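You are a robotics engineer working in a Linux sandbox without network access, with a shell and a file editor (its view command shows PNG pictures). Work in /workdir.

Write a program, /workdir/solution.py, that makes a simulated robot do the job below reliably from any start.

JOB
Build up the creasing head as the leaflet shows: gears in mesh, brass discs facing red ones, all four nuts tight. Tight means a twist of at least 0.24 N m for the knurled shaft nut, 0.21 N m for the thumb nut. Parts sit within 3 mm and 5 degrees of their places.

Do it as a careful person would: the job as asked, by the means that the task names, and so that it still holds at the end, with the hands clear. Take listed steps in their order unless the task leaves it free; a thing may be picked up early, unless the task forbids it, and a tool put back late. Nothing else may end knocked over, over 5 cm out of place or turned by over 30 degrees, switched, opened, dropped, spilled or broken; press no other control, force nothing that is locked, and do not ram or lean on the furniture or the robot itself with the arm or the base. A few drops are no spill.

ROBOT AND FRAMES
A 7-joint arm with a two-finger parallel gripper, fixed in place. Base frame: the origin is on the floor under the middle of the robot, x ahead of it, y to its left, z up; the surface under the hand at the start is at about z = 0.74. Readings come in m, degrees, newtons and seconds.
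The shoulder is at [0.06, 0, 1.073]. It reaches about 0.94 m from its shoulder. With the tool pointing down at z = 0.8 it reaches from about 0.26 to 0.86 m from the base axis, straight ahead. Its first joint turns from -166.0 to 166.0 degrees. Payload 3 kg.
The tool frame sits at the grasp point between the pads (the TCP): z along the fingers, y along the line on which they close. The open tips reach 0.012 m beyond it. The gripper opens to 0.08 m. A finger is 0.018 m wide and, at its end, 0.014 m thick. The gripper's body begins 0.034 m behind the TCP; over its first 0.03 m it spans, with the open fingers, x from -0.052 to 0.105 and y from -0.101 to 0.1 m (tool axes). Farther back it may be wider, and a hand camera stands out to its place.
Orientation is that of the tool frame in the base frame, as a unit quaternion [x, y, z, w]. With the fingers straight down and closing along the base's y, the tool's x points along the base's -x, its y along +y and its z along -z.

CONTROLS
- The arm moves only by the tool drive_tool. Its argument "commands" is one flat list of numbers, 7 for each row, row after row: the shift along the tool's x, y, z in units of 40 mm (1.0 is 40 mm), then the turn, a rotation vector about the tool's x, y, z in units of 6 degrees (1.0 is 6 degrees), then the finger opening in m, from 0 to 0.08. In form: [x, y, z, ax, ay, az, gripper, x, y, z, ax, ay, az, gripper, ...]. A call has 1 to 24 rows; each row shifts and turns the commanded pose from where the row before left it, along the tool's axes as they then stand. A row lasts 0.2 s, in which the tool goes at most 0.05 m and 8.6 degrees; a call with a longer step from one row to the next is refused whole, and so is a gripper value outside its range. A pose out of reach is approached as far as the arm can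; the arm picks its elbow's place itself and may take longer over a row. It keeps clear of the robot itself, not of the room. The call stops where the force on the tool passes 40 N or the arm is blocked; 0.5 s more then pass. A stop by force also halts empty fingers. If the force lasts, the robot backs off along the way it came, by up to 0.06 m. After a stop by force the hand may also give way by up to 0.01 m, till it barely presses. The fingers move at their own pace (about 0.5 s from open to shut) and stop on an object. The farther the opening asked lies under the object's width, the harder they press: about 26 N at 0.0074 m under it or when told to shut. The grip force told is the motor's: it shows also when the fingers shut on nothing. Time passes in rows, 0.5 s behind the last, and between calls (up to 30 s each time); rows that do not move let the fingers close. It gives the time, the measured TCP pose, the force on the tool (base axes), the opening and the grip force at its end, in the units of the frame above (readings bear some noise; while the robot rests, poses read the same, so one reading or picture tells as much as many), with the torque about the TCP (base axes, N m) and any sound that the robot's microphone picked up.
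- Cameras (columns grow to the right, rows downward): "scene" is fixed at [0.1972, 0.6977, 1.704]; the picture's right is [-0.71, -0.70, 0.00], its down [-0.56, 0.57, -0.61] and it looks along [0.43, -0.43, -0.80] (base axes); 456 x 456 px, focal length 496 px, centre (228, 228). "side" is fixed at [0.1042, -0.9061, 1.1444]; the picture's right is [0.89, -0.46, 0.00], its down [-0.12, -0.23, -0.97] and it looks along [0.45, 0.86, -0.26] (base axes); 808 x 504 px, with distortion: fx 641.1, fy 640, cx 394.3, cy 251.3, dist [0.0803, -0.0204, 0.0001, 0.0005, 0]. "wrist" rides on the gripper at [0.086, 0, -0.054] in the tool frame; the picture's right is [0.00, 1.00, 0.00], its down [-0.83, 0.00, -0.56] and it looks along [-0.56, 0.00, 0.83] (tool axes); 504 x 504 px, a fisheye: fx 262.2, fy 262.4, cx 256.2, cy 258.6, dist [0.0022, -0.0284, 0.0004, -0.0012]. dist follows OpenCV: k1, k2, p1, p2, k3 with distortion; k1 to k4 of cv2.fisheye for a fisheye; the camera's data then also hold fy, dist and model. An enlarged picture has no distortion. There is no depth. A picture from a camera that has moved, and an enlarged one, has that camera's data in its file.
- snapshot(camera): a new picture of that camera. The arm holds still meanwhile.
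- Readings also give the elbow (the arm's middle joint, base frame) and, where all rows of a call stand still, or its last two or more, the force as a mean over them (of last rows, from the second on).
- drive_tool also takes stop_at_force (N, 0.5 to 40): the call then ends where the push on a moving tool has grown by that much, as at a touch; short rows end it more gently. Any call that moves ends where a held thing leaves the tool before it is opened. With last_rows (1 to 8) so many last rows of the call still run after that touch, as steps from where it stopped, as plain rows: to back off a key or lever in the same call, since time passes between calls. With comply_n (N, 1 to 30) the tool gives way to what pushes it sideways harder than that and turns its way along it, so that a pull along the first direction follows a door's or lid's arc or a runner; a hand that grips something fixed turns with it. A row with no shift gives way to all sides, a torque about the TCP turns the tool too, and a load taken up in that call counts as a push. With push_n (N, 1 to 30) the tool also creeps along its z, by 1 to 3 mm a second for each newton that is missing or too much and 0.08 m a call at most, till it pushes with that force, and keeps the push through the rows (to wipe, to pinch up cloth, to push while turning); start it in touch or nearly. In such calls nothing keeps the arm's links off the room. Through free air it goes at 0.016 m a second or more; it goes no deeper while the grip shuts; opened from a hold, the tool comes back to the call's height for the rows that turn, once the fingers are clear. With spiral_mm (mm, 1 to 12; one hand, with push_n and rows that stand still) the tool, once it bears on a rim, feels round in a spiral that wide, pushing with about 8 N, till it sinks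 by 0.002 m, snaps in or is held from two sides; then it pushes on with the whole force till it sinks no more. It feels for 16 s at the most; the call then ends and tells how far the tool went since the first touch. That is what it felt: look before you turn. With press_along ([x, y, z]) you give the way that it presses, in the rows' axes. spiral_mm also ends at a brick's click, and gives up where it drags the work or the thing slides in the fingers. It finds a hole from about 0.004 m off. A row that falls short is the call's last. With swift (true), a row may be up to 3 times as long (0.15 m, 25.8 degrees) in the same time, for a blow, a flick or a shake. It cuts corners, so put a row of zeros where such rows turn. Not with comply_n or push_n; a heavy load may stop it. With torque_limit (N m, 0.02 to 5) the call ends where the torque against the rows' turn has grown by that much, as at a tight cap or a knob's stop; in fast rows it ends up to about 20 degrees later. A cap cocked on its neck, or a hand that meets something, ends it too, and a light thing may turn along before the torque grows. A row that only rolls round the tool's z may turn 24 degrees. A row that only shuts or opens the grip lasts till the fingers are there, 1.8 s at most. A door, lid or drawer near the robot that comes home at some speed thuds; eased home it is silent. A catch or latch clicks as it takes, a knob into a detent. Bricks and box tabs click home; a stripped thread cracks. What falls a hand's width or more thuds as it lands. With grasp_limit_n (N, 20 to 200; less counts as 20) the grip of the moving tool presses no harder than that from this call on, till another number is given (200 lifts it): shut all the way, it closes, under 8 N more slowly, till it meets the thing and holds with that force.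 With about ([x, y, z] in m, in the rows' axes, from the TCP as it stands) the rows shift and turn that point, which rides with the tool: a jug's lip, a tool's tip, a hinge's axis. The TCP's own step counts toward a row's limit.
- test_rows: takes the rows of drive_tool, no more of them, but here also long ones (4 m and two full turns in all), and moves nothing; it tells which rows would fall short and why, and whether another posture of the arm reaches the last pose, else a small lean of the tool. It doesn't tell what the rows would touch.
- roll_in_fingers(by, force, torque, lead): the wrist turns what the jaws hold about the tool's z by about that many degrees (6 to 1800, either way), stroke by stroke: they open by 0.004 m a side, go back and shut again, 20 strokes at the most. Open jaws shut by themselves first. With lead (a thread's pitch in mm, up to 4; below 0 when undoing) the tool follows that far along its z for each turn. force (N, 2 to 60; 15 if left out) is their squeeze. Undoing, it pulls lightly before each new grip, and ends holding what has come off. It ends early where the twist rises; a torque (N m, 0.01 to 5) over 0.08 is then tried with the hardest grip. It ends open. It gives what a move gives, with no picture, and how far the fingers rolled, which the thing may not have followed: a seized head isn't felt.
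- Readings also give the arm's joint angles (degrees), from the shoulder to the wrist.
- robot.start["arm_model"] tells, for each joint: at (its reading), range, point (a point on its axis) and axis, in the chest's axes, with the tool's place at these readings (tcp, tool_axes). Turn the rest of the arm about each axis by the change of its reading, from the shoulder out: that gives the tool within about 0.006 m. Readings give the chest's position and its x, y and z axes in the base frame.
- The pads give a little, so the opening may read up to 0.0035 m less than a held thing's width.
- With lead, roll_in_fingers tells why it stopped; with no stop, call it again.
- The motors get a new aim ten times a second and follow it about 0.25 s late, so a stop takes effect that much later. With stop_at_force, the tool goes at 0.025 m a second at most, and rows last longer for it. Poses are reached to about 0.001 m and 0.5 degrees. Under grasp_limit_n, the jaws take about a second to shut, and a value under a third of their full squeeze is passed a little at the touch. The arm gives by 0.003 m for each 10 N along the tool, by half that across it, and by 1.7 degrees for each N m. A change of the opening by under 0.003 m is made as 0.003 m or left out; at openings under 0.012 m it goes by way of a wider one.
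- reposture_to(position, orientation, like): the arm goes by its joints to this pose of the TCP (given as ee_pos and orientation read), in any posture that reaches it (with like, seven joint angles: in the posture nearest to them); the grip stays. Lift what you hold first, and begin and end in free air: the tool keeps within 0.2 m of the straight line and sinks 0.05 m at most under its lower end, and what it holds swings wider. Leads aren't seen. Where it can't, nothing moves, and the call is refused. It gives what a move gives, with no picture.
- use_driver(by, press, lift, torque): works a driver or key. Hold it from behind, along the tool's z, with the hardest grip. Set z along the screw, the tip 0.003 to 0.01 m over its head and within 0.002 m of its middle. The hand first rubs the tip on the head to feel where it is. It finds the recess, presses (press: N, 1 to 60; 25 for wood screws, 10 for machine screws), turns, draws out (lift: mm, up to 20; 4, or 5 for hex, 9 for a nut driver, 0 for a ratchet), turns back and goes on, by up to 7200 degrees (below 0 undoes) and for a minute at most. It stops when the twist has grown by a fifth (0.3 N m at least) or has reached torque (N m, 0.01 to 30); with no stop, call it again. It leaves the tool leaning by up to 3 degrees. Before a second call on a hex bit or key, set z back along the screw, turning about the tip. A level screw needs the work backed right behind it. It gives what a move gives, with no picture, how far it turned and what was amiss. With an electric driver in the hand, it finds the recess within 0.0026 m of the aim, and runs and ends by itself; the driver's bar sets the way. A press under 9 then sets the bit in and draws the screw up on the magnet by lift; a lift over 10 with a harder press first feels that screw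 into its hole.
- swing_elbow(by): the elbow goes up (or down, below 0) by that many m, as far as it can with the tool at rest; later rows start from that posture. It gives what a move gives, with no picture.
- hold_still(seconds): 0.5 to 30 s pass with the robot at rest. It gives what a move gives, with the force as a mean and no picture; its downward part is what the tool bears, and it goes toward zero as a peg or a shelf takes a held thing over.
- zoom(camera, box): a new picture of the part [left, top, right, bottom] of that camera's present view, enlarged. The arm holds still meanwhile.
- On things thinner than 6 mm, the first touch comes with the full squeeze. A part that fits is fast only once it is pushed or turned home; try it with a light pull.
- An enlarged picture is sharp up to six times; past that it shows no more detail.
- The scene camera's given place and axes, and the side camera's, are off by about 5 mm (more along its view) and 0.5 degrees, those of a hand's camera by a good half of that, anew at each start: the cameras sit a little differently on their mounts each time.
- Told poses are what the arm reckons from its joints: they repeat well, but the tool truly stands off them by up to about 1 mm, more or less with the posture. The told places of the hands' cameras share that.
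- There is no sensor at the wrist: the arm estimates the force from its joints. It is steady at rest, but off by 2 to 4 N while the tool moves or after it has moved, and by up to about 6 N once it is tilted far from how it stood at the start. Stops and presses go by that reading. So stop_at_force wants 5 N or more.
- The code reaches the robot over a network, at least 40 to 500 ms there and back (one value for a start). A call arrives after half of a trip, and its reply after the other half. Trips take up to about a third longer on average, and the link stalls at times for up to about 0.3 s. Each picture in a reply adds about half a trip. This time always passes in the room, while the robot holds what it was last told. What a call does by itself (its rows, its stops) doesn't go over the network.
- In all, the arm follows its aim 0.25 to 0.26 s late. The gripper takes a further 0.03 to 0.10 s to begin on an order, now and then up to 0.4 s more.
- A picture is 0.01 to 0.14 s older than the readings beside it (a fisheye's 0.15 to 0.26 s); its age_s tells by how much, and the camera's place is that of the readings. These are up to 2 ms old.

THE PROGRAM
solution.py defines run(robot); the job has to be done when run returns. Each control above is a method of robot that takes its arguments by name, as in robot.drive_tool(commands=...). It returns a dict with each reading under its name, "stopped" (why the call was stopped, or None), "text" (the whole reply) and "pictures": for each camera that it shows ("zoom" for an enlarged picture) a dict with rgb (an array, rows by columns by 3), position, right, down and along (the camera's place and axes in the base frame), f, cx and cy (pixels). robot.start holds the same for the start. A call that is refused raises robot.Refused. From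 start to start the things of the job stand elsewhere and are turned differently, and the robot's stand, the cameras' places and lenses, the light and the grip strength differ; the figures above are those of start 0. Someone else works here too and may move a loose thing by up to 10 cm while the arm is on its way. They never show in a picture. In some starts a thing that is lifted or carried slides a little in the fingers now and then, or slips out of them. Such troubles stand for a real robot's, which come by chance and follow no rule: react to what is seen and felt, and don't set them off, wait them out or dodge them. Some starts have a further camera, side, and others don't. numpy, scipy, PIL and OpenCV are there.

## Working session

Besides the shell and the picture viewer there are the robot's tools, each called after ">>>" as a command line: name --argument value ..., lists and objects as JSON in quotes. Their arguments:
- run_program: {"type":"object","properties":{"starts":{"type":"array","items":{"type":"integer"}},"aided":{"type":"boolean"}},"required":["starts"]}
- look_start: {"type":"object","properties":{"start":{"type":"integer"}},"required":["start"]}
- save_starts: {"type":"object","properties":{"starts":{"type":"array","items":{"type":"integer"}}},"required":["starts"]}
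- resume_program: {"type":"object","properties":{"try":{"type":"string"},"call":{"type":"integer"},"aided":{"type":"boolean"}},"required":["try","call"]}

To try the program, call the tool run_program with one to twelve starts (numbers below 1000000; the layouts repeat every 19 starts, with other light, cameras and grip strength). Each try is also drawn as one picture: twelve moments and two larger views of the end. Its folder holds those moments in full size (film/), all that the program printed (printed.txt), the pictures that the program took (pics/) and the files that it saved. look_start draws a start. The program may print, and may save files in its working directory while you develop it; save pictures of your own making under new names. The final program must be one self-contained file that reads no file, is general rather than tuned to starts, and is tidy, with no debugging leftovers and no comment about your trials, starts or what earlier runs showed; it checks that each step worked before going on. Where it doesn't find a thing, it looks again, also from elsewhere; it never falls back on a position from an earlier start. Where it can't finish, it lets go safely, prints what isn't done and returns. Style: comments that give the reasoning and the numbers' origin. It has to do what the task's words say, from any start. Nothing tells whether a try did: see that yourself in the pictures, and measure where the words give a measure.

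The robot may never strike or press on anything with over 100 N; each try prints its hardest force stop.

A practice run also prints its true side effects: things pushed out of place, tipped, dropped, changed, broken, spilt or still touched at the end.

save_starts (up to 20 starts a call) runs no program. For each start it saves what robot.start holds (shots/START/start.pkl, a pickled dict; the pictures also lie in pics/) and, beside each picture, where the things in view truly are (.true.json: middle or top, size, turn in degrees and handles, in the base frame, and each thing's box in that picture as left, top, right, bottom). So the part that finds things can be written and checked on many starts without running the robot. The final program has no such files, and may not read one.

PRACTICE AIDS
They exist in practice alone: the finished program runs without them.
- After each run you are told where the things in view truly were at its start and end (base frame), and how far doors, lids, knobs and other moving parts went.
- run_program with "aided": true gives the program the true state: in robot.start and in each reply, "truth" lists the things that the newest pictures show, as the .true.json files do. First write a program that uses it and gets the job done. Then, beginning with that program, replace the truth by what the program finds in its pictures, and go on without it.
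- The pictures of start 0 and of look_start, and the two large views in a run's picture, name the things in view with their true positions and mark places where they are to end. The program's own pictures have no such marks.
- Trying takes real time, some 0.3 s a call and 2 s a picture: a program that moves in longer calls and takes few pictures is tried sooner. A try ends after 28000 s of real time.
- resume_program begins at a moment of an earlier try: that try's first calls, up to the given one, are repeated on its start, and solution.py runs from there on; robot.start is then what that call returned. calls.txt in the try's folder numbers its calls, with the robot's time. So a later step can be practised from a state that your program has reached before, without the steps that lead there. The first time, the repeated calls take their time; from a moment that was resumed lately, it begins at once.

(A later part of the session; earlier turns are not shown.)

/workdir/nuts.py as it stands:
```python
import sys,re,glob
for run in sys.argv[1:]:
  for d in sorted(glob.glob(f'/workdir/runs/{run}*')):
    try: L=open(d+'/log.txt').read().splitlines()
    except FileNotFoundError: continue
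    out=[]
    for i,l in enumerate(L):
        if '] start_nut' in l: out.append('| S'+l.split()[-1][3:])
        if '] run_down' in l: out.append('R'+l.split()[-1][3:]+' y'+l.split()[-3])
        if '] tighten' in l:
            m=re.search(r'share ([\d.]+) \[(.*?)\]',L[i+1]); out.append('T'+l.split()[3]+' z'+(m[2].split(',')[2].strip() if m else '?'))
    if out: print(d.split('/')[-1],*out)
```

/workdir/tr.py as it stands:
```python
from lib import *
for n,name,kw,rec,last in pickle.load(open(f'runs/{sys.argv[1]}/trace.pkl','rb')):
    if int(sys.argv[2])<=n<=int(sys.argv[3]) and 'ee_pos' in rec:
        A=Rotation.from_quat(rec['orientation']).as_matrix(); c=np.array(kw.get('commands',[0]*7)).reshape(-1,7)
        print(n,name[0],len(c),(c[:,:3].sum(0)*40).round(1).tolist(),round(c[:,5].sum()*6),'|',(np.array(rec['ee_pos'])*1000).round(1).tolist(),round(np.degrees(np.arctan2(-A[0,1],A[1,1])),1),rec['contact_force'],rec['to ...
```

```bash
cd /workdir; python3 nuts.py 046; grep -n "PRINT" runs/046_start158/log.txt runs/046_start157/log.txt; grep -n "40 N\|passed" runs/046_start159/trace.txt | cut -c1-420; cat vfal.py vraw.py
```

```text
046_start146 | S442 R340 y58 T0.61 z0.0 | S442 R340 y67 T0.55 z0.0 | S781 R707 y136 T0.58 z0.5 | S779 R704 y162 T0.52 z0.3
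046_start155 | S442 R340 y54 T0.47 z-0.1 | S443 R341 y59 T0.51 z-0.0 | S777 R702 y140 T0.54 z0.1 | S777 R703 y158 T0.44 z-0.3
046_start157 | S443 R341 y59 T0.54 z0.1 | S441 R354 y85 T0.00 z1.0 R335 y99 T0.58 z0.0 | S776 R701 y127 T0.59 z-0.0 | S776 R702 y120 T0.64 z0.1
046_start158 | S440 R338 y40 T0.28 z-0.2 | S435 R333 y61 T0.29 z-0.3 | S773 R690 y105 T0.29 z-0.1 | S775 R701 y118 T0.38 z-0.0
046_start159 | S440 R334 y107 T0.34 z0.1 | S445 R343 y66 T0.36 z-0.3 | S779 R704 y22 T0.36 z-0.4 | S779 R688 y172 T0.33 z-0.1
046_start160 | S443 R341 y63 T0.40 z0.4 | S442 R340 y77 T0.45 z0.1 | S777 R703 y146 T0.49 z0.2 | S777 R702 y155 T0.43 z-0.0
046_start161 | S440 R338 y44 T0.48 z0.2 | S442 R340 y51 T0.49 z-0.1 | S775 R701 y128 T0.53 z0.0 | S773 R699 y158 T0.49 z0.0
046_start162 | S441 R335 y123 T0.50 z-0.2 | S441 R339 y59 T0.56 z-0.0 | S775 R701 y111 T0.63 z-0.4 | S777 R702 y133 T0.51 z-0.2
046_start163 | S442 R335 y106 T0.51 z0.2
046_start164 | S444 R341 y44 T0.38 z0.4 | S443 R341 y68 T0.39 z0.4 | S775 R701 y127 T0.43 z0.1 | S776 R701 y155 T0.42 z0.0
046_start165 | S440 R333 y100 T0.46 z-0.3 | S441 R334 y94 T0.54 z-0.1 | S777 R694 y162 T0.59 z-0.3 | S772 R698 y157 T0.65 z0.0
046_start166 | S445 R338 y78 T0.48 z0.0 | S446 R344 y42 T0.55 z-0.1 | S780 R706 y-19 T0.52 z-0.1 | S775 R718 y118 T0.00 z2.4 R707 y42 T0.51 z0.0
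runs/046_start158/log.txt:17:[44 98s] PRINT Trying again: the drive gear is no longer where it was seen.
runs/046_start158/log.txt:23:[54 116s] PRINT Trying again: the drive gear slipped out of the fingers.
runs/046_start158/log.txt:123:[258 494s] PRINT Trying again: the brass disc slipped out of the fingers.
runs/046_start158/log.txt:155:[315 599s] PRINT Trying again: the medium green spacer slipped out of the fingers.
runs/046_start158/log.txt:170:[345 657s] PRINT Trying again: the arm's way was not free.
runs/046_start158/log.txt:233:[603 1063s] PRINT Trying again: the shaft nut slipped out of the fingers.
runs/046_start158/log.txt:241:[616 1084s] PRINT Trying again: the shaft nut slipped out of the fingers.
runs/046_start158/log.txt:248:[627 1103s] PRINT Trying again: the shaft nut slipped out of the fingers.
runs/046_start157/log.txt:37:[88 214s] PRINT Trying again: the fingers did not get round the short blue spacer.
20:20 [69] drive_tool {'commands': 13, 'stop_at_force': 7} 37.7 [0.5153, 0.0561, 0.7524] [1.0, 0.0, -0.001, -0.001] [-1.6, 0.9, -1.6] [-0.07, -0.2, -0.06] 0.0 0.1 [7.0, 26.3, 0.0, 142.2, 0.5, 11.5, -173.4] stopped in row 13: the force on the tool passed its limit at 40 N (the readings are from after the stop); the commanded pose is now the measured one {'stops so far': '1, the hardest at 40 N', 'stopped in row 13': '
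21:21 [70] drive_tool {'commands': 4, 'stop_at_force': 7} 38.9 [0.5154, 0.0561, 0.7525] [1.0, 0.0, -0.001, -0.001] [0.0, 0.1, -1.8] [-0.09, -0.03, -0.06] 0.0 0.0 [7.0, 26.3, 0.1, 142.2, 0.4, 11.5, -173.3] stopped in row 3: the force on the tool changed by as much as was asked; the commanded pose now lies on the row's line, as far along as the tool got {'stops so far': '1, the hardest at 40 N', 'stopped in row 3': "th
22:22 [71] hold_still {'seconds': 0.5} 40.0 [0.5153, 0.0561, 0.7522] [1.0, 0.0, -0.001, -0.001] [0.1, 0.6, -2.3] [-0.14, 0.04, -0.04] 0.0 0.6 [7.0, 26.4, 0.1, 142.2, 0.4, 11.5, -173.3] None {'mean force': [-0.12, 0.63, -2.17], 'stops so far': '1, the hardest at 40 N'}
23:23 [116] drive_tool {'commands': 6} 52.0 [0.5143, 0.0565, 0.9778] [1.0, 0.0, 0.0, -0.001] [0.0, 0.2, -3.5] [0.01, -0.06, 0.03] 0.0 0.1 [5.3, -7.7, 1.7, 142.5, 0.5, 45.1, -173.3] None {'stops so far': '1, the hardest at 40 N'}
24:24 [118] drive_tool {'commands': 12} 55.0 [0.5197, 0.3463, 0.9787] [-0.704, 0.71, -0.001, -0.002] [-1.2, 1.7, -1.2] [-0.2, -0.18, 0.04] 0.0713 0.1 [22.4, 11.1, 15.1, 118.9, -3.9, 50.5, -49.8] None {'stops so far': '1, the hardest at 40 N'}
25:25 [119] drive_tool {'commands': 5} 56.6 [0.5199, 0.3465, 0.7996] [-0.706, 0.708, -0.001, -0.001] [-0.9, 1.6, -0.7] [-0.12, -0.2, 0.04] 0.0713 0.0 [26.7, 30.9, 9.7, 120.6, -10.3, 29.3, -45.8] None {'stops so far': '1, the hardest at 40 N'}
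27:27 [126] drive_tool {'commands': 1} 58.9 [0.519, 0.346, 0.7994] [-0.706, 0.708, -0.001, -0.001] [-0.7, 1.2, -1.4] [-0.18, -0.18, -0.04] 0.0713 0.1 [26.7, 30.8, 9.7, 120.9, -10.3, 29.2, -45.7] None {'stops so far': '1, the hardest at 40 N'}
28:28 [129] drive_tool {'commands': 12, 'stop_at_force': 7} 61.8 [0.5192, 0.3463, 0.7537] [-0.706, 0.708, -0.001, -0.001] [-1.1, 0.4, -1.7] [-0.08, -0.15, 0.03] 0.0713 0.1 [27.8, 37.1, 8.2, 118.9, -12.0, 24.8, -44.5] None {'stops so far': '1, the hardest at 40 N'}
29:29 [131] drive_tool {'commands': 1} 63.3 [0.5191, 0.3463, 0.7538] [-0.706, 0.708, 0.0, -0.001] [-1.1, 0.3, -1.8] [-0.08, -0.15, 0.03] 0.0543 25.2 [27.8, 37.1, 8.2, 119.0, -12.0, 24.8, -44.5] None {'mean force': [-0.91, 0.34, -1.85], 'stops so far': '1, the hardest at 40 N'}
30:30 [133] drive_tool {'commands': 6} 65.1 [0.519, 0.3457, 0.9777] [-0.706, 0.708, 0.0, -0.001] [-0.8, 0.7, -2.7] [-0.04, -0.18, -0.12] 0.0543 25.4 [22.5, 11.1, 14.9, 119.2, -3.7, 50.4, -50.2] None {'stops so far': '1, the hardest at 40 N'}
31:31 [137] drive_tool {'commands': 8} 67.3 [0.6603, 0.0246, 0.9786] [-0.706, 0.708, 0.001, -0.001] [-0.8, 1.5, -3.1] [-0.15, -0.25, 0.0] 0.0543 25.1 [0.0, 14.7, 2.5, 113.4, -0.8, 52.0, -86.9] None {'stops so far': '1, the hardest at 40 N'}
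33:33 [142] drive_tool {'commands': 1} 69.7 [0.6601, 0.0264, 0.9778] [-0.706, 0.708, 0.0, -0.001] [-0.7, 1.0, -2.8] [-0.15, -0.11, -0.02] 0.0543 25.5 [0.1, 14.8, 2.6, 113.5, -0.9, 51.9, -86.6] None {'stops so far': '1, the hardest at 40 N'}
34:34 [143] drive_tool {'commands': 3} 70.8 [0.6603, 0.0264, 0.9338] [-0.706, 0.708, -0.001, -0.001] [0.0, 1.1, -2.2] [-0.09, -0.28, -0.07] 0.0543 24.8 [0.1, 18.5, 2.6, 115.2, -1.2, 46.3, -86.4] None {'stops so far': '1, the hardest at 40 N'}
35:35 [148] drive_tool {'commands': 13, 'stop_at_force': 7} 74.0 [0.6602, 0.0261, 0.8838] [-0.706, 0.708, 0.0, -0.001] [-1.3, -0.9, -2.7] [0.01, -0.2, 0.2] 0.0543 25.3 [0.0, 23.5, 2.6, 116.1, -1.7, 40.5, -86.1] None {'stops so far': '1, the hardest at 40 N'}
36:36 [148] drive_tool {'commands': 1} 74.8 [0.6603, 0.0264, 0.885] [-0.706, 0.708, 0.0, -0.001] [-0.7, -0.3, -1.7] [0.0, -0.18, 0.14] 0.0653 0.0 [0.0, 23.4, 2.6, 116.1, -1.7, 40.6, -86.1] None {'mean force': [-1.01, -0.43, -1.82], 'stops so far': '1, the hardest at 40 N'}
37:37 [149] drive_tool {'commands': 3} 76.0 [0.6598, 0.0259, 0.9779] [-0.706, 0.708, 0.0, -0.001] [-1.3, 1.5, -2.4] [-0.15, -0.18, 0.02] 0.0653 0.0 [-0.5, 14.7, 3.2, 113.5, -1.1, 51.9, -86.6] None {'stops so far': '1, the hardest at 40 N'}
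38:38 [151] drive_tool {'commands': 12} 79.0 [0.5696, 0.0254, 0.9782] [0.002, 1.0, 0.001, 0.003] [-1.0, 1.6, -2.4] [-0.09, -0.2, -0.05] 0.0799 0.1 [4.7, 0.5, -1.8, 132.9, 0.1, 46.3, 3.0] None {'stops so far': '1, the hardest at 40 N'}
40:40 [154] drive_tool {'commands': 2} 80.4 [0.5103, 0.0504, 1.0185] [-0.058, 0.998, 0.0, -0.002] [-1.0, 0.6, -3.3] [-0.09, -0.08, 0.09] 0.0799 0.0 [6.5, -12.3, -0.2, 140.7, 0.0, 51.8, -0.2] None {'stops so far': '1, the hardest at 40 N'}
42:42 [159] drive_tool {'commands': 6} 84.7 [0.6604, 0.249, 1.0183] [-0.194, 0.981, 0.001, -0.001] [0.0, 0.1, -3.0] [-0.04, 0.0, 0.01] 0.0799 0.0 [18.3, 20.3, 4.8, 98.9, -1.8, 60.9, 1.3] None {'stops so far': '1, the hardest at 40 N'}
44:44 [169] drive_tool {'commands': 24} 92.1 [0.7261, 0.539, 0.9777] [0.944, 0.256, 0.201, -0.05] [-2.4, 1.7, -1.7] [-0.17, -0.25, -0.2] 0.071 0.0 [23.8, 58.4, 30.0, 54.4, -36.7, 50.7, -156.4] None {'stops so far': '1, the hardest at 40 N'}
45:45 [170] drive_tool {'commands': 1} 93.6 [0.7265, 0.5408, 0.991] [0.945, 0.254, 0.201, -0.05] [-0.9, 2.1, -1.9] [-0.12, -0.26, -0.14] 0.071 0.1 [24.3, 58.3, 30.2, 52.6, -36.2, 52.4, -156.8] None {'stops so far': '1, the hardest at 40 N'}
46:46 [172] reposture_to {'position': [0.7265, 0.5408, 0.991], 'like': [39.59988219273368, 54.41839481664079, 0.005506660883365627, 56.03779582942429, -5.867409730397579, 46.167486200633675, -167.5264928441784], 'orientation': [0.945, 0.254, 0.201, -0.05]} 95.3 [0.7264, 0.5415, 0.9911] [0.944, 0.256, 0.201, -0.052] [-0.9, 1.0, -2.2] [-0.01, -0.11, -0.13] 0.071 0.0 [39.7, 54.4, -0.1, 54.2, -5.4, 47.9, -167.8] None {'s
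47:47 [172] drive_tool {'commands': 2} 96.4 [0.7269, 0.5408, 0.9284] [0.944, 0.256, 0.202, -0.051] [-1.0, 2.2, -1.6] [-0.2, -0.19, -0.22] 0.071 0.0 [39.4, 58.3, 0.3, 56.6, -6.5, 41.7, -166.8] None {'stops so far': '1, the hardest at 40 N'}
48:48 [173] drive_tool {'commands': 2} 97.5 [0.7267, 0.54, 0.865] [0.944, 0.256, 0.202, -0.051] [-0.5, 2.2, -0.9] [-0.16, 0.02, -0.01] 0.071 0.1 [39.1, 64.0, 0.5, 55.7, -7.4, 37.0, -166.0] None {'stops so far': '1, the hardest at 40 N'}
49:49 [174] drive_tool {'commands': 2} 98.5 [0.7269, 0.5402, 0.8023] [0.944, 0.255, 0.202, -0.051] [-1.3, 1.8, -0.1] [-0.09, -0.14, -0.15] 0.071 0.0 [39.0, 72.1, 0.8, 50.2, -8.2, 34.3, -165.4] None {'stops so far': '1, the hardest at 40 N'}
51:51 [182] drive_tool {'commands': 5} 101.8 [0.7269, 0.5404, 0.9792] [0.944, 0.256, 0.201, -0.051] [-0.9, 3.1, -1.5] [-0.23, -0.04, -0.17] 0.071 0.1 [39.0, 54.9, 1.0, 55.1, -6.7, 46.7, -167.2] None {'stops so far': '1, the hardest at 40 N'}
52:52 [182] drive_tool {'commands': 1} 102.8 [0.7271, 0.5405, 0.9796] [0.944, 0.256, 0.202, -0.051] [-1.2, 3.0, -1.7] [-0.2, -0.15, -0.16] 0.0799 0.1 [39.1, 54.9, 1.0, 55.1, -6.7, 46.6, -167.2] None {'mean force': [-1.05, 2.93, -1.83], 'stops so far': '1, the hardest at 40 N'}
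54:54 [191] drive_tool {'commands': 4} 106.8 [0.7062, 0.6008, 0.9789] [0.858, 0.352, 0.346, -0.141] [-0.3, 2.3, -1.9] [0.08, -0.07, -0.2] 0.071 0.1 [37.5, 54.1, 7.5, 67.0, -9.5, 15.5, -177.0] None {'stops so far': '1, the hardest at 40 N'}
55:55 [191] reposture_to {'position': [0.7062, 0.6008, 0.9789], 'like': [43.02375498141171, 53.774526441588094, 0.004065118792160019, 67.13556211840722, 4.093600924823121, 15.29518609975243, -185.10755193360959], 'orientation': [0.858, 0.352, 0.346, -0.141]} 107.8 [0.7062, 0.6007, 0.979] [0.858, 0.352, 0.346, -0.142] [-1.6, 3.0, -1.3] [-0.04, -0.24, -0.35] 0.071 0.0 [40.8, 53.8, 3.0, 67.2, -1.3, 15.3, -181.9] None {'
56:56 [192] drive_tool {'commands': 2} 108.9 [0.7058, 0.6009, 0.92] [0.858, 0.352, 0.346, -0.141] [0.4, 3.3, -2.0] [-0.13, -0.08, -0.19] 0.071 0.1 [40.6, 59.5, 3.3, 65.8, -2.7, 10.9, -181.1] None {'stops so far': '1, the hardest at 40 N'}
57:57 [193] reposture_to {'position': [0.7058, 0.6009, 0.92], 'like': [43.16902685267361, 59.444360957531195, 0.003508265329719845, 65.76640558082843, 4.833902895680941, 10.942600315681947, -185.88495925394434], 'orientation': [0.858, 0.352, 0.346, -0.141]} 109.7 [0.7058, 0.6008, 0.9201] [0.858, 0.352, 0.346, -0.141] [0.5, 3.3, -1.8] [-0.13, -0.06, -0.2] 0.071 0.2 [40.6, 59.5, 3.4, 65.8, -2.7, 10.9, -181.1] None {'st
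58:58 [194] drive_tool {'commands': 2} 110.8 [0.7059, 0.6008, 0.8614] [0.858, 0.352, 0.346, -0.141] [-1.3, 2.9, -0.8] [-0.16, -0.06, -0.19] 0.071 0.1 [41.5, 66.6, 2.3, 61.7, -0.1, 7.9, -183.0] None {'stops so far': '1, the hardest at 40 N'}
59:59 [194] reposture_to {'position': [0.7059, 0.6008, 0.8614], 'like': [43.336417061026545, 66.58824573221554, 0.0032048089965101994, 61.61357502535594, 6.240612907168135, 7.995494515891405, -187.15334510923066], 'orientation': [0.858, 0.352, 0.346, -0.141]} 111.6 [0.7059, 0.6007, 0.8612] [0.858, 0.352, 0.346, -0.141] [-1.5, 2.9, -1.0] [-0.14, -0.09, -0.2] 0.071 0.0 [41.5, 66.6, 2.3, 61.7, 0.0, 7.8, -183.0] None {'s
60:60 [195] drive_tool {'commands': 2} 112.6 [0.7062, 0.6004, 0.8029] [0.858, 0.352, 0.346, -0.141] [0.3, 1.8, -1.3] [-0.05, -0.03, -0.03] 0.071 0.2 [41.3, 75.6, 2.8, 54.1, -1.5, 6.5, -182.4] None {'stops so far': '1, the hardest at 40 N'}
61:61 [196] reposture_to {'position': [0.7062, 0.6004, 0.8029], 'like': [43.4317036804315, 75.58084222991403, 0.00342616978492686, 53.989378680479845, 6.868852434608948, 6.608668336474701, -187.80256862823072], 'orientation': [0.858, 0.352, 0.346, -0.141]} 113.4 [0.7057, 0.6003, 0.8022] [0.858, 0.352, 0.346, -0.141] [0.5, 1.8, -1.5] [0.02, -0.05, -0.05] 0.071 0.0 [41.3, 75.6, 2.8, 54.1, -1.5, 6.5, -182.4] None {'stop
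63:63 [202] drive_tool {'commands': 1} 115.5 [0.7066, 0.6023, 0.8024] [0.858, 0.352, 0.346, -0.141] [-0.2, 2.7, -1.3] [-0.02, -0.03, -0.28] 0.071 0.2 [41.4, 76.2, 2.8, 52.9, -1.5, 7.1, -182.3] None {'stops so far': '1, the hardest at 40 N'}
64:64 [204] drive_tool {'commands': 12, 'stop_at_force': 7} 118.5 [0.7064, 0.6022, 0.7575] [0.858, 0.352, 0.346, -0.141] [-0.9, 1.8, -0.7] [-0.12, 0.03, -0.16] 0.071 0.1 [41.4, 86.0, 3.4, 41.3, -2.5, 8.9, -182.1] None {'stops so far': '1, the hardest at 40 N'}
65:65 [205] drive_tool {'commands': 1} 120.0 [0.7064, 0.6023, 0.7578] [0.858, 0.353, 0.346, -0.142] [0.2, 2.0, -0.4] [-0.03, 0.09, -0.11] 0.0537 24.6 [41.4, 86.0, 3.4, 41.3, -2.5, 8.9, -182.2] None {'mean force': [-0.34, 1.97, -0.35], 'stops so far': '1, the hardest at 40 N'}
66:66 [208] drive_tool {'commands': 6} 121.9 [0.7064, 0.6024, 0.9796] [0.858, 0.352, 0.346, -0.141] [-0.5, 2.6, -3.4] [0.07, -0.13, -0.23] 0.0537 24.4 [42.2, 54.0, 1.3, 66.6, 1.7, 15.6, -183.6] None {'stops so far': '1, the hardest at 40 N'}
67:67 [211] drive_tool {'commands': 10} 124.5 [0.4976, 0.3881, 0.9804] [0.901, -0.243, 0.346, 0.095] [-2.5, -0.9, -3.5] [-0.05, -0.31, 0.09] 0.0537 25.2 [123.3, 44.8, -78.1, 125.1, 3.2, 36.8, -99.8] None {'stops so far': '1, the hardest at 40 N'}
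68:68 [213] drive_tool {'commands': 5} 126.1 [0.4973, 0.3882, 0.8038] [0.901, -0.243, 0.347, 0.094] [-1.9, 0.6, -2.8] [-0.09, -0.08, -0.07] 0.0537 24.8 [108.4, 58.9, -56.9, 122.7, 10.7, 22.4, -92.9] None {'stops so far': '1, the hardest at 40 N'}
69:69 [216] drive_tool {'commands': 9, 'stop_at_force': 7} 128.5 [0.4969, 0.3879, 0.7713] [0.901, -0.243, 0.347, 0.095] [-1.6, -0.2, -3.0] [-0.1, 0.03, -0.08] 0.0537 24.8 [105.8, 62.0, -53.6, 120.9, 11.1, 20.5, -91.0] None {'stops so far': '1, the hardest at 40 N'}
70:70 [219] drive_tool {'commands': 9, 'stop_at_force': 7} 130.9 [0.4964, 0.3882, 0.7585] [0.901, -0.243, 0.348, 0.095] [-0.8, -1.3, -1.4] [-0.1, -0.24, 0.01] 0.0537 25.2 [105.0, 63.4, -52.4, 120.0, 11.2, 19.9, -90.1] None {'stops so far': '1, the hardest at 40 N'}
71:71 [220] drive_tool {'commands': 1} 131.8 [0.4966, 0.388, 0.7575] [0.901, -0.243, 0.346, 0.095] [-2.6, -0.1, -0.1] [-0.04, -0.2, -0.06] 0.0645 0.0 [104.7, 63.3, -52.2, 120.0, 11.2, 19.8, -90.3] None {'mean force': [-2.07, -0.62, -0.74], 'stops so far': '1, the hardest at 40 N'}
72:72 [221] drive_tool {'commands': 6} 133.6 [0.4968, 0.3882, 0.9803] [0.902, -0.243, 0.345, 0.095] [-2.5, 0.5, -1.8] [-0.12, -0.23, 0.01] 0.0645 0.0 [123.5, 44.9, -78.2, 125.1, 3.6, 37.0, -100.2] None {'stops so far': '1, the hardest at 40 N'}
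73:73 [222] drive_tool {'commands': 2} 134.6 [0.496, 0.3883, 1.0306] [0.902, -0.243, 0.345, 0.095] [-2.5, -1.2, -2.2] [0.11, -0.4, 0.08] 0.0645 0.0 [127.8, 41.8, -84.4, 123.5, 0.8, 42.0, -101.6] None {'stops so far': '1, the hardest at 40 N'}
< truncated lines 68-783 >
...1] 0.0381 0.1 [5.7, 21.7, 8.2, 111.6, -4.8, 47.2, -161.0] None {'stops so far': '1, the hardest at 40 N'}
846:846 [1703] drive_tool {'commands': 1} 1245.6 [0.6602, 0.1418, 0.927] [1.0, -0.021, 0.0, 0.005] [-1.2, 1.1, -1.3] [-0.01, -0.19, 0.13] 0.0273 24.7 [5.7, 21.7, 8.2, 111.6, -4.8, 47.2, -161.0] None {'mean force': [-0.63, 1.06, -1.49], 'stops so far': '1, the hardest at 40 N'}
847:847 [1711] drive_tool {'commands': 10, 'torque_limit': 0.3} 1249.0 [0.6602, 0.141, 0.9273] [0.501, 0.866, -0.002, 0.001] [0.6, -1.4, -1.8] [-0.09, -0.43, 0.26] 0.027 25.1 [40.3, 24.3, -28.9, 111.4, 15.2, 48.1, 63.4] None {'stops so far': '1, the hardest at 40 N'}
848:848 [1712] drive_tool {'commands': 1} 1250.0 [0.6609, 0.142, 0.927] [0.505, 0.863, -0.002, 0.001] [-2.3, 0.7, -2.0] [-0.22, -0.24, -0.1] 0.0378 0.1 [40.4, 24.4, -28.9, 111.2, 15.2, 48.2, 64.0] None {'mean force': [-1.97, 0.21, -1.82], 'stops so far': '1, the hardest at 40 N'}
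849:849 [1714] drive_tool {'commands': 10} 1252.6 [0.66, 0.143, 0.9269] [1.0, -0.018, -0.001, 0.005] [-1.3, 1.5, -1.3] [-0.15, -0.19, 0.1] 0.0378 0.1 [5.4, 21.8, 8.6, 111.5, -5.1, 47.2, -161.1] None {'stops so far': '1, the hardest at 40 N'}
850:850 [1715] drive_tool {'commands': 1} 1253.3 [0.6601, 0.1426, 0.9269] [1.0, -0.023, -0.001, 0.004] [-1.3, 0.4, -2.6] [-0.05, -0.22, 0.11] 0.0378 0.1 [5.5, 21.8, 8.5, 111.5, -4.9, 47.3, -160.6] None {'stops so far': '1, the hardest at 40 N'}
851:851 [1717] drive_tool {'commands': 1} 1254.3 [0.6601, 0.1419, 0.9271] [1.0, -0.023, -0.001, 0.004] [-1.6, 0.4, -2.1] [-0.3, -0.21, 0.17] 0.027 25.1 [5.4, 21.8, 8.5, 111.6, -4.9, 47.2, -160.7] None {'mean force': [-1.51, -0.03, -2.17], 'stops so far': '1, the hardest at 40 N'}
852:852 [1723] drive_tool {'commands': 10, 'torque_limit': 0.3} 1256.9 [0.6602, 0.1415, 0.9267] [0.501, 0.866, -0.002, 0.002] [-3.3, -0.4, -3.3] [-0.1, -0.3, 0.21] 0.0267 24.7 [39.7, 24.2, -28.1, 111.5, 14.6, 47.9, 63.9] None {'stops so far': '1, the hardest at 40 N'}
853:853 [1724] drive_tool {'commands': 1} 1257.9 [0.6602, 0.1416, 0.9267] [0.505, 0.863, -0.002, 0.002] [-0.8, 0.3, -3.2] [-0.06, -0.16, 0.11] 0.0375 0.0 [39.7, 24.2, -28.1, 111.5, 14.6, 47.9, 64.4] None {'mean force': [-0.78, 0.42, -3.25], 'stops so far': '1, the hardest at 40 N'}
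854:854 [1726] drive_tool {'commands': 10} 1260.5 [0.6602, 0.1414, 0.927] [1.0, -0.019, 0.001, 0.001] [-1.6, -0.3, -2.0] [0.04, -0.26, -0.1] 0.0375 0.0 [6.5, 21.6, 7.2, 111.9, -3.8, 46.8, -162.0] None {'stops so far': '1, the hardest at 40 N'}
855:855 [1727] drive_tool {'commands': 1} 1261.2 [0.6598, 0.1418, 0.9268] [1.0, -0.023, 0.0, 0.001] [-2.2, 0.9, -2.6] [-0.23, -0.25, -0.16] 0.0375 0.0 [6.6, 21.6, 7.1, 111.8, -3.7, 46.8, -161.5] None {'mean force': [-2.21, 0.87, -2.54], 'stops so far': '1, the hardest at 40 N'}
856:856 [1729] drive_tool {'commands': 1} 1262.2 [0.6596, 0.1418, 0.9268] [1.0, -0.023, 0.0, 0.001] [-2.2, 1.2, -2.4] [-0.18, -0.28, -0.22] 0.0267 25.2 [6.6, 21.6, 7.1, 111.8, -3.7, 46.8, -161.6] None {'mean force': [-2.19, 1.13, -2.41], 'stops so far': '1, the hardest at 40 N'}
857:857 [1731] drive_tool {'commands': 10, 'torque_limit': 0.3} 1263.1 [0.66, 0.1417, 0.9267] [0.998, -0.066, 0.0, 0.0] [-0.3, 1.4, -1.1] [-0.1, -0.32, 0.1] 0.027 25.1 [6.7, 21.6, 7.0, 111.8, -3.6, 46.8, -156.7] stopped in row 2: the torque grew by the amount asked; the commanded pose is now the measured one {'stops so far': '1, the hardest at 40 N', 'stopped in row 2': 'the torque grew by the amount asked; the comma
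858:858 [1732] drive_tool {'commands': 1} 1264.1 [0.6599, 0.1417, 0.9267] [0.998, -0.066, 0.0, 0.0] [-1.8, 1.3, -1.2] [-0.2, -0.33, 0.02] 0.0381 0.0 [6.7, 21.6, 7.0, 111.8, -3.6, 46.8, -156.7] None {'mean force': [-1.49, 1.31, -1.24], 'stops so far': '1, the hardest at 40 N'}
859:859 [1733] drive_tool {'commands': 1} 1264.8 [0.66, 0.1418, 0.9268] [1.0, -0.024, 0.0, 0.0] [-1.1, 1.0, -2.8] [-0.14, -0.15, 0.09] 0.0381 0.1 [5.9, 21.6, 7.8, 111.8, -4.0, 46.8, -161.2] None {'stops so far': '1, the hardest at 40 N'}
860:860 [1734] drive_tool {'commands': 1} 1265.6 [0.6592, 0.1422, 0.9256] [1.0, -0.025, 0.0, 0.0] [-2.1, 0.7, -2.4] [-0.07, -0.29, 0.03] 0.0381 0.0 [6.0, 21.6, 7.8, 112.0, -4.0, 46.6, -161.1] None {'stops so far': '1, the hardest at 40 N'}
861:861 [1734] drive_tool {'commands': 1} 1266.4 [0.6593, 0.1421, 0.9257] [0.999, -0.049, 0.0, 0.0] [-1.7, -0.5, -2.5] [0.04, -0.24, -0.01] 0.0381 0.0 [6.3, 21.6, 7.5, 112.0, -3.8, 46.6, -158.5] None {'stops so far': '1, the hardest at 40 N'}
862:862 [1736] drive_tool {'commands': 1} 1267.4 [0.6593, 0.1418, 0.9258] [0.999, -0.049, 0.0, 0.001] [-2.2, -1.4, -2.3] [0.16, -0.31, 0.02] 0.027 25.1 [6.3, 21.6, 7.5, 112.0, -3.9, 46.6, -158.5] None {'mean force': [-1.83, -0.91, -2.25], 'stops so far': '1, the hardest at 40 N'}
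863:863 [1738] drive_tool {'commands': 1} 1268.1 [0.6599, 0.1419, 0.926] [0.997, -0.072, 0.0, 0.001] [-1.2, -2.5, -3.0] [-0.32, -0.19, 0.26] 0.0273 25.3 [6.6, 21.7, 7.1, 111.8, -3.7, 46.7, -155.9] None {'stops so far': '1, the hardest at 40 N'}
864:864 [1740] drive_tool {'commands': 1} 1268.9 [0.6595, 0.142, 0.926] [0.995, -0.098, 0.001, 0.001] [-2.2, -0.1, -3.4] [0.05, -0.16, 0.24] 0.0273 24.6 [7.0, 21.6, 6.7, 112.0, -3.6, 46.6, -153.1] None {'stops so far': '1, the hardest at 40 N'}
865:865 [1742] drive_tool {'commands': 1} 1269.7 [0.6596, 0.142, 0.926] [0.992, -0.126, 0.001, 0.001] [-1.2, -0.8, -3.0] [-0.16, -0.16, 0.26] 0.0273 24.3 [7.5, 21.6, 6.2, 112.0, -3.3, 46.6, -149.9] None {'stops so far': '1, the hardest at 40 N'}
866:866 [1744] drive_tool {'commands': 1} 1270.5 [0.6596, 0.142, 0.926] [0.989, -0.15, 0.001, 0.001] [-1.4, 0.0, -2.0] [-0.08, -0.15, 0.35] 0.0273 25.2 [7.8, 21.6, 5.9, 112.0, -3.1, 46.6, -147.3] None {'stops so far': '1, the hardest at 40 N'}
867:867 [1746] drive_tool {'commands': 1} 1271.3 [0.6596, 0.142, 0.926] [0.984, -0.178, 0.001, 0.0] [-1.4, -0.6, -2.5] [0.09, -0.12, 0.27] 0.027 24.6 [8.2, 21.6, 5.5, 112.0, -2.9, 46.6, -144.2] None {'stops so far': '1, the hardest at 40 N'}
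868:868 [1748] drive_tool {'commands': 1} 1272.1 [0.6596, 0.1421, 0.926] [0.979, -0.205, 0.001, 0.0] [-2.4, -0.9, -2.0] [0.18, -0.1, 0.01] 0.0267 24.9 [8.5, 21.5, 5.1, 112.0, -2.7, 46.5, -141.3] None {'stops so far': '1, the hardest at 40 N'}
869:869 [1749] drive_tool {'commands': 1} 1272.9 [0.6596, 0.1421, 0.926] [0.973, -0.229, 0.001, 0.0] [-1.8, -0.1, -2.4] [0.07, -0.29, 0.2] 0.0267 24.8 [8.9, 21.5, 4.7, 112.0, -2.5, 46.5, -138.5] None {'stops so far': '1, the hardest at 40 N'}
870:870 [1752] drive_tool {'commands': 1} 1273.7 [0.6595, 0.1421, 0.926] [0.968, -0.251, 0.001, 0.0] [-2.1, 0.8, -0.6] [-0.32, -0.14, 0.3] 0.0267 25.3 [9.2, 21.5, 4.4, 112.0, -2.4, 46.5, -136.0] None {'stops so far': '1, the hardest at 40 N'}
871:871 [1754] drive_tool {'commands': 1} 1274.5 [0.6595, 0.1422, 0.926] [0.961, -0.277, 0.002, 0.0] [-0.2, 0.5, -0.5] [-0.24, -0.06, 0.32] 0.0267 25.2 [9.6, 21.5, 4.0, 112.0, -2.2, 46.5, -133.0] None {'stops so far': '1, the hardest at 40 N'}
872:872 [1756] drive_tool {'commands': 1} 1275.3 [0.6596, 0.1422, 0.926] [0.954, -0.301, 0.002, 0.001] [-1.3, 0.1, -1.6] [-0.06, -0.18, 0.37] 0.027 24.9 [10.0, 21.5, 3.6, 112.0, -2.0, 46.5, -130.2] None {'stops so far': '1, the hardest at 40 N'}
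873:873 [1758] drive_tool {'commands': 1} 1276.1 [0.6596, 0.1422, 0.926] [0.944, -0.329, 0.002, 0.001] [-1.5, 0.3, -2.3] [-0.05, -0.3, 0.15] 0.0273 25.1 [10.4, 21.5, 3.1, 112.0, -1.8, 46.5, -127.0] None {'stops so far': '1, the hardest at 40 N'}
874:874 [1760] drive_tool {'commands': 1} 1276.9 [0.6596, 0.1422, 0.926] [0.936, -0.352, 0.002, 0.001] [-0.5, 0.7, -1.8] [-0.04, -0.12, 0.14] 0.0273 25.5 [10.8, 21.5, 2.7, 112.0, -1.7, 46.5, -124.3] None {'stops so far': '1, the hardest at 40 N'}
875:875 [1762] drive_tool {'commands': 1} 1277.6 [0.6596, 0.1423, 0.926] [0.926, -0.378, 0.002, 0.001] [0.1, 0.5, -3.2] [-0.15, 0.01, 0.17] 0.0273 25.3 [11.2, 21.5, 2.3, 112.0, -1.4, 46.4, -121.3] None {'stops so far': '1, the hardest at 40 N'}
876:876 [1764] drive_tool {'commands': 1} 1278.4 [0.6596, 0.1423, 0.926] [0.915, -0.403, 0.001, 0.001] [-2.0, 0.6, -2.0] [-0.02, -0.23, 0.18] 0.0273 24.5 [11.6, 21.5, 1.9, 112.0, -1.3, 46.4, -118.3] None {'stops so far': '1, the hardest at 40 N'}
877:877 [1766] drive_tool {'commands': 1} 1279.2 [0.6596, 0.1423, 0.926] [0.905, -0.426, 0.002, 0.001] [-1.7, -0.9, -2.2] [0.09, -0.22, 0.21] 0.027 25.2 [11.9, 21.5, 1.5, 112.0, -1.1, 46.5, -115.5] None {'stops so far': '1, the hardest at 40 N'}
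878:878 [1768] drive_tool {'commands': 1} 1280.0 [0.6596, 0.1424, 0.926] [0.893, -0.449, 0.002, 0.001] [-1.6, 0.8, -0.9] [0.06, -0.22, 0.04] 0.0267 24.7 [12.3, 21.5, 1.1, 112.0, -0.9, 46.5, -112.6] None {'stops so far': '1, the hardest at 40 N'}
879:879 [1770] drive_tool {'commands': 1} 1280.8 [0.6596, 0.1424, 0.926] [0.882, -0.471, 0.002, 0.001] [-2.5, 1.0, -0.5] [-0.11, -0.27, 0.09] 0.0267 24.3 [12.7, 21.5, 0.8, 112.0, -0.7, 46.5, -109.9] None {'stops so far': '1, the hardest at 40 N'}
880:880 [1772] drive_tool {'commands': 1} 1281.5 [0.6595, 0.1426, 0.9257] [0.87, -0.494, 0.001, 0.001] [-0.5, 0.9, -1.5] [-0.18, -0.08, 0.36] 0.0267 25.7 [13.1, 21.5, 0.4, 111.9, -0.5, 46.5, -107.0] None {'stops so far': '1, the hardest at 40 N'}
881:881 [1774] drive_tool {'commands': 1} 1282.3 [0.6595, 0.1427, 0.9257] [0.857, -0.515, 0.002, 0.002] [-2.8, -0.4, -0.9] [-0.01, -0.15, 0.45] 0.0267 25.0 [13.4, 21.5, 0.0, 111.9, -0.4, 46.6, -104.3] None {'stops so far': '1, the hardest at 40 N'}
882:882 [1776] drive_tool {'commands': 1} 1283.1 [0.6595, 0.1428, 0.9257] [0.843, -0.537, 0.002, 0.001] [-2.3, 1.4, -2.7] [-0.15, -0.38, 0.28] 0.027 25.5 [13.8, 21.5, -0.4, 111.9, -0.2, 46.6, -101.4] None {'stops so far': '1, the hardest at 40 N'}
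883:883 [1778] drive_tool {'commands': 1} 1283.8 [0.6595, 0.1428, 0.9257] [0.828, -0.561, 0.002, 0.001] [-0.5, 1.3, -1.1] [-0.13, -0.05, 0.2] 0.027 25.1 [14.2, 21.5, -0.8, 111.9, 0.0, 46.6, -98.4] None {'stops so far': '1, the hardest at 40 N'}
884:884 [1779] drive_tool {'commands': 1} 1284.6 [0.6596, 0.1429, 0.9257] [0.813, -0.582, 0.002, 0.002] [-1.5, 0.0, -1.1] [0.06, -0.32, 0.21] 0.0273 25.3 [14.6, 21.5, -1.2, 111.9, 0.2, 46.6, -95.5] None {'stops so far': '1, the hardest at 40 N'}
885:885 [1781] drive_tool {'commands': 1} 1285.4 [0.6596, 0.1429, 0.9257] [0.798, -0.603, 0.002, 0.002] [-1.2, 0.7, -1.2] [-0.13, -0.13, 0.21] 0.0273 24.4 [15.0, 21.6, -1.6, 111.8, 0.4, 46.6, -92.6] None {'stops so far': '1, the hardest at 40 N'}
886:886 [1782] drive_tool {'commands': 1} 1286.2 [0.6597, 0.143, 0.9257] [0.78, -0.626, 0.001, 0.001] [-0.8, -0.7, -1.9] [-0.12, -0.15, 0.22] 0.0273 25.2 [15.3, 21.6, -2.0, 111.8, 0.7, 46.7, -89.5] None {'stops so far': '1, the hardest at 40 N'}
887:887 [1784] drive_tool {'commands': 1} 1287.0 [0.6598, 0.1424, 0.9257] [0.763, -0.646, 0.001, 0.001] [2.7, 1.5, -1.3] [-0.04, 0.03, 0.18] 0.027 24.9 [15.7, 21.5, -2.4, 111.9, 0.9, 46.6, -86.7] None {'stops so far': '1, the hardest at 40 N'}
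888:888 [1786] drive_tool {'commands': 1} 1287.7 [0.6599, 0.1422, 0.9257] [0.745, -0.667, 0.001, 0.001] [-1.9, 1.6, -1.3] [-0.32, -0.36, -0.05] 0.027 25.1 [16.1, 21.6, -2.8, 111.8, 1.1, 46.7, -83.8] None {'stops so far': '1, the hardest at 40 N'}
889:889 [1788] drive_tool {'commands': 1} 1288.5 [0.6598, 0.1429, 0.9257] [0.728, -0.686, 0.002, 0.0] [-1.6, 1.6, -0.2] [0.02, -0.31, 0.05] 0.0267 25.5 [16.5, 21.6, -3.2, 111.8, 1.3, 46.6, -80.8] None {'stops so far': '1, the hardest at 40 N'}
890:890 [1790] drive_tool {'commands': 1} 1289.3 [0.6599, 0.1428, 0.9257] [0.713, -0.702, 0.001, 0.001] [-2.5, 1.0, -1.4] [-0.28, -0.27, 0.22] 0.0267 24.8 [16.8, 21.6, -3.5, 111.8, 1.5, 46.6, -78.4] None {'stops so far': '1, the hardest at 40 N'}
891:891 [1792] drive_tool {'commands': 1} 1290.1 [0.6599, 0.143, 0.9257] [-0.695, 0.719, -0.002, -0.001] [0.0, 2.7, -2.3] [-0.13, -0.17, 0.21] 0.0267 24.9 [17.1, 21.6, -3.9, 111.8, 1.6, 46.6, -75.7] None {'stops so far': '1, the hardest at 40 N'}
892:892 [1794] drive_tool {'commands': 1} 1290.8 [0.6599, 0.1424, 0.9257] [-0.676, 0.737, -0.001, -0.001] [-2.0, 0.2, -1.6] [-0.17, -0.24, 0.32] 0.027 25.2 [17.5, 21.6, -4.3, 111.8, 1.9, 46.7, -72.8] None {'stops so far': '1, the hardest at 40 N'}
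893:893 [1795] drive_tool {'commands': 1} 1291.8 [0.659, 0.1428, 0.9257] [-0.672, 0.741, -0.001, -0.001] [-1.7, 1.5, -1.9] [-0.16, -0.23, 0.06] 0.0378 0.1 [17.6, 21.5, -4.4, 112.0, 1.9, 46.6, -72.2] None {'mean force': [-1.17, 1.12, -2.19], 'stops so far': '1, the hardest at 40 N'}
894:894 [1796] drive_tool {'commands': 1} 1292.6 [0.6591, 0.1428, 0.9258] [-0.651, 0.759, -0.002, -0.001] [-1.9, 0.9, -2.4] [-0.07, -0.27, 0.13] 0.0378 0.0 [18.0, 21.5, -4.8, 112.0, 2.1, 46.6, -69.2] None {'stops so far': '1, the hardest at 40 N'}
895:895 [1797] drive_tool {'commands': 1} 1293.4 [0.6591, 0.1428, 0.9258] [-0.631, 0.776, -0.002, -0.001] [-1.4, -0.4, -1.5] [-0.02, -0.15, -0.06] 0.0378 0.2 [18.4, 21.5, -5.2, 112.0, 2.3, 46.6, -66.3] None {'stops so far': '1, the hardest at 40 N'}
896:896 [1798] drive_tool {'commands': 2} 1294.3 [0.6595, 0.1421, 0.9791] [-0.631, 0.776, -0.002, -0.001] [-1.5, -0.1, -3.1] [-0.06, -0.19, 0.15] 0.0378 0.0 [18.2, 17.1, -5.2, 109.8, 1.6, 53.1, -66.0] None {'stops so far': '1, the hardest at 40 N'}
897:897 [1800] drive_tool {'commands': 10} 1297.0 [0.569, 0.1429, 1.02] [0.001, 1.0, -0.002, 0.001] [-2.5, -0.1, -1.4] [0.11, -0.22, 0.04] 0.0799 0.1 [24.4, 0.1, -8.7, 126.4, -0.2, 53.4, 16.0] None {'stops so far': '1, the hardest at 40 N'}
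899:899 [1802] drive_tool {'commands': 3} 1298.6 [0.4789, 0.0507, 1.0387] [-0.001, 1.0, 0.0, 0.002] [-1.6, 2.1, -2.1] [-0.19, -0.11, -0.02] 0.0799 0.0 [22.9, -20.4, -15.6, 144.6, -6.6, 55.1, 12.0] None {'stops so far': '1, the hardest at 40 N'}
from lib import *
ims=[]
for a in sys.argv[1:]:
    run,c=a.split(':')
    d=getfit(sorted(glob.glob(f'runs/{run}/fits/{int(c):04d}_*.pkl'))[-1]); v=d['view']
    P=d.get('middle',d['place']); u=v.project(P); h=v.focal[0]*0.055/np.linalg.norm(P-v.eye); f=330/2/h
    M=np.array([[f,0,165-f*u[0]],[0,f,165-f*u[1]]]); im=cv2.warpAffine(np.clip(v.rgb[:,:,::-1],0,255).astype(np.uint8),M,(330,330),flags=cv2.INTER_CUBIC)
    sg=d['s']; Q=np.concatenate([sg.place+e[0]@sg.axes.T for e in outline_of(d['K'],(v.eye-sg.place)@sg.axes)])
    for p in v.project(Q): cv2.circle(im,tuple(int(x) for x in (M@[*p,1])*16),12,(0,0,255),-1,cv2.LINE_AA,4)
    cv2.drawMarker(im,(165,165),(255,0,0)); cv2.putText(im,f"{a} {sg.share:.2f}",(3,14),0,0.5,(0,255,255),1); ims.append(im)
mont(ims,'v/a.png',4)
from lib import *
ims=[]
for a in sys.argv[1:]:
    run,c=a.split(':')
    d=getfit(sorted(glob.glob(f'runs/{run}/fits/{int(c):04d}_*.pkl'))[-1]); v=d['view']
    P=d['place']+d['paxes'][:,2]*0.007; u=v.project(P); h=v.focal[0]*0.024/np.linalg.norm(P-v.eye); f=330/2/h
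    M=np.array([[f,0,165-f*u[0]],[0,f,165-f*u[1]]]); im=cv2.warpAffine(np.clip(v.rgb[:,:,::-1],0,255).astype(np.uint8),M,(330,330),flags=cv2.INTER_CUBIC)
    cv2.putText(im,f"{a}",(3,14),0,0.5,(0,255,255),1); ims.append(im)
mont(ims,'v/a.png',4)
```

```bash
cd /workdir; python3 tr.py 046_start163 328 367 | cut -c1-170; echo; python3 tr.py 046_start163 464 476 | cut -c1-170; grep "survey\|feel_table" runs/046_start163/log.txt | cut -c1-200
```

```text
328 d 6 [0.0, 0.0, -224.2] 0 | [444.0, -222.5, 980.0] 90.2 [-1.3, 0.2, -0.5] -0.07 0.0331 
329 d 7 [-55.1, -260.8, 0.0] -50 | [663.4, -72.7, 979.3] 140.1 [-0.2, -0.5, 0.7] -0.06 0.0331 
331 d 1 [-0.4, 1.1, -0.0] 0 | [661.0, -74.6, 980.2] 140.1 [0.0, 0.0, 0.3] -0.1 0.0331 
332 d 3 [0.0, 0.0, 45.6] 0 | [661.2, -74.1, 934.0] 140.1 [-0.3, -0.5, 2.0] 0.02 0.0331 
333 d 12 [0.0, 0.0, 29.0] 0 | [660.2, -74.0, 906.9] 140.1 [-1.3, -0.8, 2.4] 0.07 0.0331 in row 12: the force on the tool
334 d 2 [-0.0, -0.0, 1.7] 0 | [660.5, -74.2, 907.0] 140.1 [-4.6, 0.0, 4.5] 0.05 0.0331 
335 d 9 [-0.0, -0.0, 8.0] 0 | [660.2, -74.2, 906.5] 140.1 [-0.3, -1.0, 0.5] 0.08 0.0331 in row 4: the force on the tool 
336 d 3 [0.1, 0.0, -27.7] 0 | [661.4, -74.2, 934.2] 140.1 [-0.2, -0.4, -1.2] -0.13 0.0331 
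337 d 1 [0.3, -1.5, -0.0] 0 | [661.8, -73.1, 934.4] 140.1 [-0.5, -0.1, -1.7] -0.14 0.0331 
338 d 1 [0.0, 0.0, 0.0] 0 | [661.8, -73.2, 934.5] 140.1 [-0.6, -0.1, -1.6] -0.14 0.0331 
339 d 12 [0.0, 0.0, 29.0] 0 | [661.2, -73.7, 926.1] 140.1 [-1.3, -0.7, 1.7] 0.01 0.0331 in row 5: the force on the tool 
340 d 21 [-0.1, -0.0, 20.9] 0 | [661.3, -73.8, 926.2] 140.1 [-1.4, -0.9, 2.1] 0.02 0.0331 in row 3: the force on the tool 
341 d 1 [0.0, 0.0, -8.0] 0 | [662.0, -73.3, 934.1] 140.1 [-1.7, 0.9, -1.5] 0.01 0.0331 
342 d 1 [2.3, -0.5, 0.0] 0 | [664.1, -73.9, 933.8] 140.1 [-2.7, 0.4, -0.6] 0.0 0.0331 
343 d 1 [0.0, 0.0, 0.0] 0 | [664.1, -74.0, 934.0] 140.1 [-2.8, 0.4, -0.6] 0.0 0.0331 
344 d 12 [0.0, 0.0, 29.0] 0 | [664.4, -74.2, 929.7] 140.1 [-0.9, 0.2, 1.4] 0.04 0.0331 in row 5: the force on the tool 
345 d 24 [0.2, 0.1, 23.5] 0 | [664.4, -74.2, 929.7] 140.1 [-1.1, 0.4, 0.9] 0.04 0.0331 in row 5: the force on the tool 
346 d 1 [-0.0, -0.0, -4.5] 0 | [664.1, -73.8, 933.3] 140.1 [0.1, -0.4, -1.5] -0.03 0.0331 
347 d 2 [-0.3, -0.3, -46.2] 0 | [663.8, -74.6, 979.8] 140.1 [-0.8, -1.4, -1.6] 0.0 0.0331 
348 d 1 [-1.3, 1.2, 0.0] 0 | [662.7, -75.2, 979.5] 140.1 [0.0, -0.9, -1.0] 0.05 0.0331 
350 d 1 [-1.7, -0.5, 0.0] 0 | [661.5, -73.3, 979.5] 140.1 [-1.6, -0.5, -0.3] 0.05 0.0331 
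351 d 3 [0.0, 0.0, 45.5] 0 | [662.1, -73.8, 933.9] 140.1 [0.0, 0.0, 0.4] 0.08 0.0331 
352 d 12 [0.0, 0.0, 29.0] 0 | [661.1, -73.6, 920.5] 140.1 [-1.6, -0.1, -0.4] 0.05 0.0331 in row 8: the force on the tool 
353 d 16 [-0.0, -0.0, 15.3] 0 | [661.0, -73.9, 911.5] 140.1 [-0.7, -1.1, 0.4] 0.04 0.0331 in row 12: the force on the tool
354 d 7 [-0.0, -0.0, 6.3] 0 | [660.8, -74.0, 907.5] 140.1 [-1.4, 0.2, 2.4] 0.09 0.0331 in row 7: the force on the tool 
355 d 3 [-0.0, -0.0, 2.3] 0 | [660.8, -74.0, 907.5] 140.1 [-1.7, -0.2, 2.8] 0.09 0.0331 in row 3: the force on the tool 
356 d 3 [0.1, 0.0, -26.7] 0 | [662.0, -73.3, 934.1] 140.1 [-0.7, -0.4, -1.2] -0.07 0.0331 
357 d 1 [-0.0, -0.9, -0.0] 0 | [662.4, -72.3, 934.2] 140.1 [-0.9, -0.2, -0.9] -0.1 0.0331 
358 d 1 [0.0, 0.0, 0.0] 0 | [662.2, -72.8, 934.1] 140.1 [-1.3, 0.4, -0.5] -0.1 0.0331 
359 d 12 [0.0, 0.0, 29.0] 0 | [661.2, -73.6, 925.5] 140.1 [-3.5, -0.7, 1.2] -0.02 0.0331 in row 6: the force on the tool 
360 d 21 [0.0, -0.1, 20.3] 0 | [660.8, -73.4, 907.6] 140.1 [-3.6, -1.1, 1.9] 0.05 0.0331 in row 21: the force on the tool
361 d 3 [-0.0, -0.0, 2.4] 0 | [660.8, -73.3, 907.5] 140.0 [-6.5, -0.3, 3.5] 0.03 0.0331 in row 3: the force on the tool 
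362 d 3 [0.0, 0.1, -26.7] 0 | [662.6, -72.6, 933.6] 140.1 [-0.2, 0.5, -2.3] -0.12 0.0331 
363 d 1 [3.0, -0.4, 0.0] 0 | [664.5, -74.4, 933.7] 140.1 [-0.6, 0.5, -1.4] -0.13 0.0331 
364 d 1 [0.0, 0.0, 0.0] 0 | [664.5, -74.4, 933.7] 140.1 [-0.6, 0.3, -1.3] -0.12 0.0331 
365 d 12 [0.0, 0.0, 29.0] 0 | [664.5, -74.7, 929.5] 140.1 [-0.5, 0.0, 1.7] -0.09 0.0331 in row 4: the force on the tool 
366 d 24 [-0.0, 0.2, 23.3] 0 | [664.8, -74.2, 929.5] 140.1 [-0.3, 0.1, 1.4] -0.11 0.0331 in row 5: the force on the tool 
367 d 1 [0.0, -0.0, -4.7] 0 | [664.7, -74.2, 934.4] 140.1 [-0.1, -0.1, -2.9] -0.12 0.0331 

464 d 2 [-0.0, -0.1, -46.3] 0 | [663.8, -74.4, 979.6] 140.5 [-0.8, 0.8, -0.4] -0.02 0.0328 
465 d 1 [-1.4, 0.8, -0.0] 0 | [663.1, -74.2, 979.5] 140.0 [0.1, 0.2, 0.2] -0.02 0.0328 
467 d 1 [-1.1, 0.3, -0.0] 0 | [662.0, -73.8, 980.3] 140.0 [0.4, 0.6, -0.2] -0.02 0.0328 
468 d 3 [0.0, 0.0, 45.6] 0 | [661.5, -74.3, 934.4] 139.9 [-0.7, 0.6, 0.1] -0.05 0.0328 
469 d 12 [0.0, 0.0, 29.0] 0 | [660.9, -74.4, 906.9] 139.9 [-1.3, -0.5, 3.6] 0.04 0.0328 
470 d 9 [0.0, 0.0, 8.0] 0 | [659.8, -74.5, 899.9] 140.4 [0.4, 0.3, 1.7] 0.04 0.0328 in row 7: the force on the tool 
471 d 3 [0.0, 0.0, 2.8] 0 | [659.8, -74.5, 899.9] 140.4 [-4.2, 0.0, 3.1] 0.04 0.0328 in row 3: the force on the tool 
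472 d 14 [2.0, -2.2, 2.0] 100 | [662.1, -73.8, 899.3] 40.1 [-8.6, -0.6, 5.1] -0.09 0.0325 
473 d 4 [0.0, 0.0, -4.0] 0 | [662.1, -73.7, 899.3] 40.1 [-6.4, -0.4, -3.3] -0.1 0.0325 
474 h 1 [0, 0, 0] 0 | [662.1, -73.7, 899.3] 40.1 [-6.9, -0.4, -2.9] -0.1 0.0325 
475 d 1 [0.0, 0.0, 2.5] 0 | [662.1, -73.8, 899.3] 40.1 [-8.5, -0.2, 1.3] -0.1 0.0325 
476 d 1 [0.0, 0.0, 0.0] 0 | [662.1, -73.8, 899.4] 40.1 [-0.9, -0.3, 1.8] -0.11 0.0435 
[22 47s] feel_table 0.7404 was 0.7419 F [-0.8, 1.1, 2.2]
[22 47s] survey base [662.6, -49.3, 740.4] 0.07 mount [-0.2, 0.3, 7.6, -0.7, -2.6, 4.1] parts drive:2 blue:2 yellow:2 green:2 brass:3 red:3 shaft:2 thumb:2 bridge:1
```

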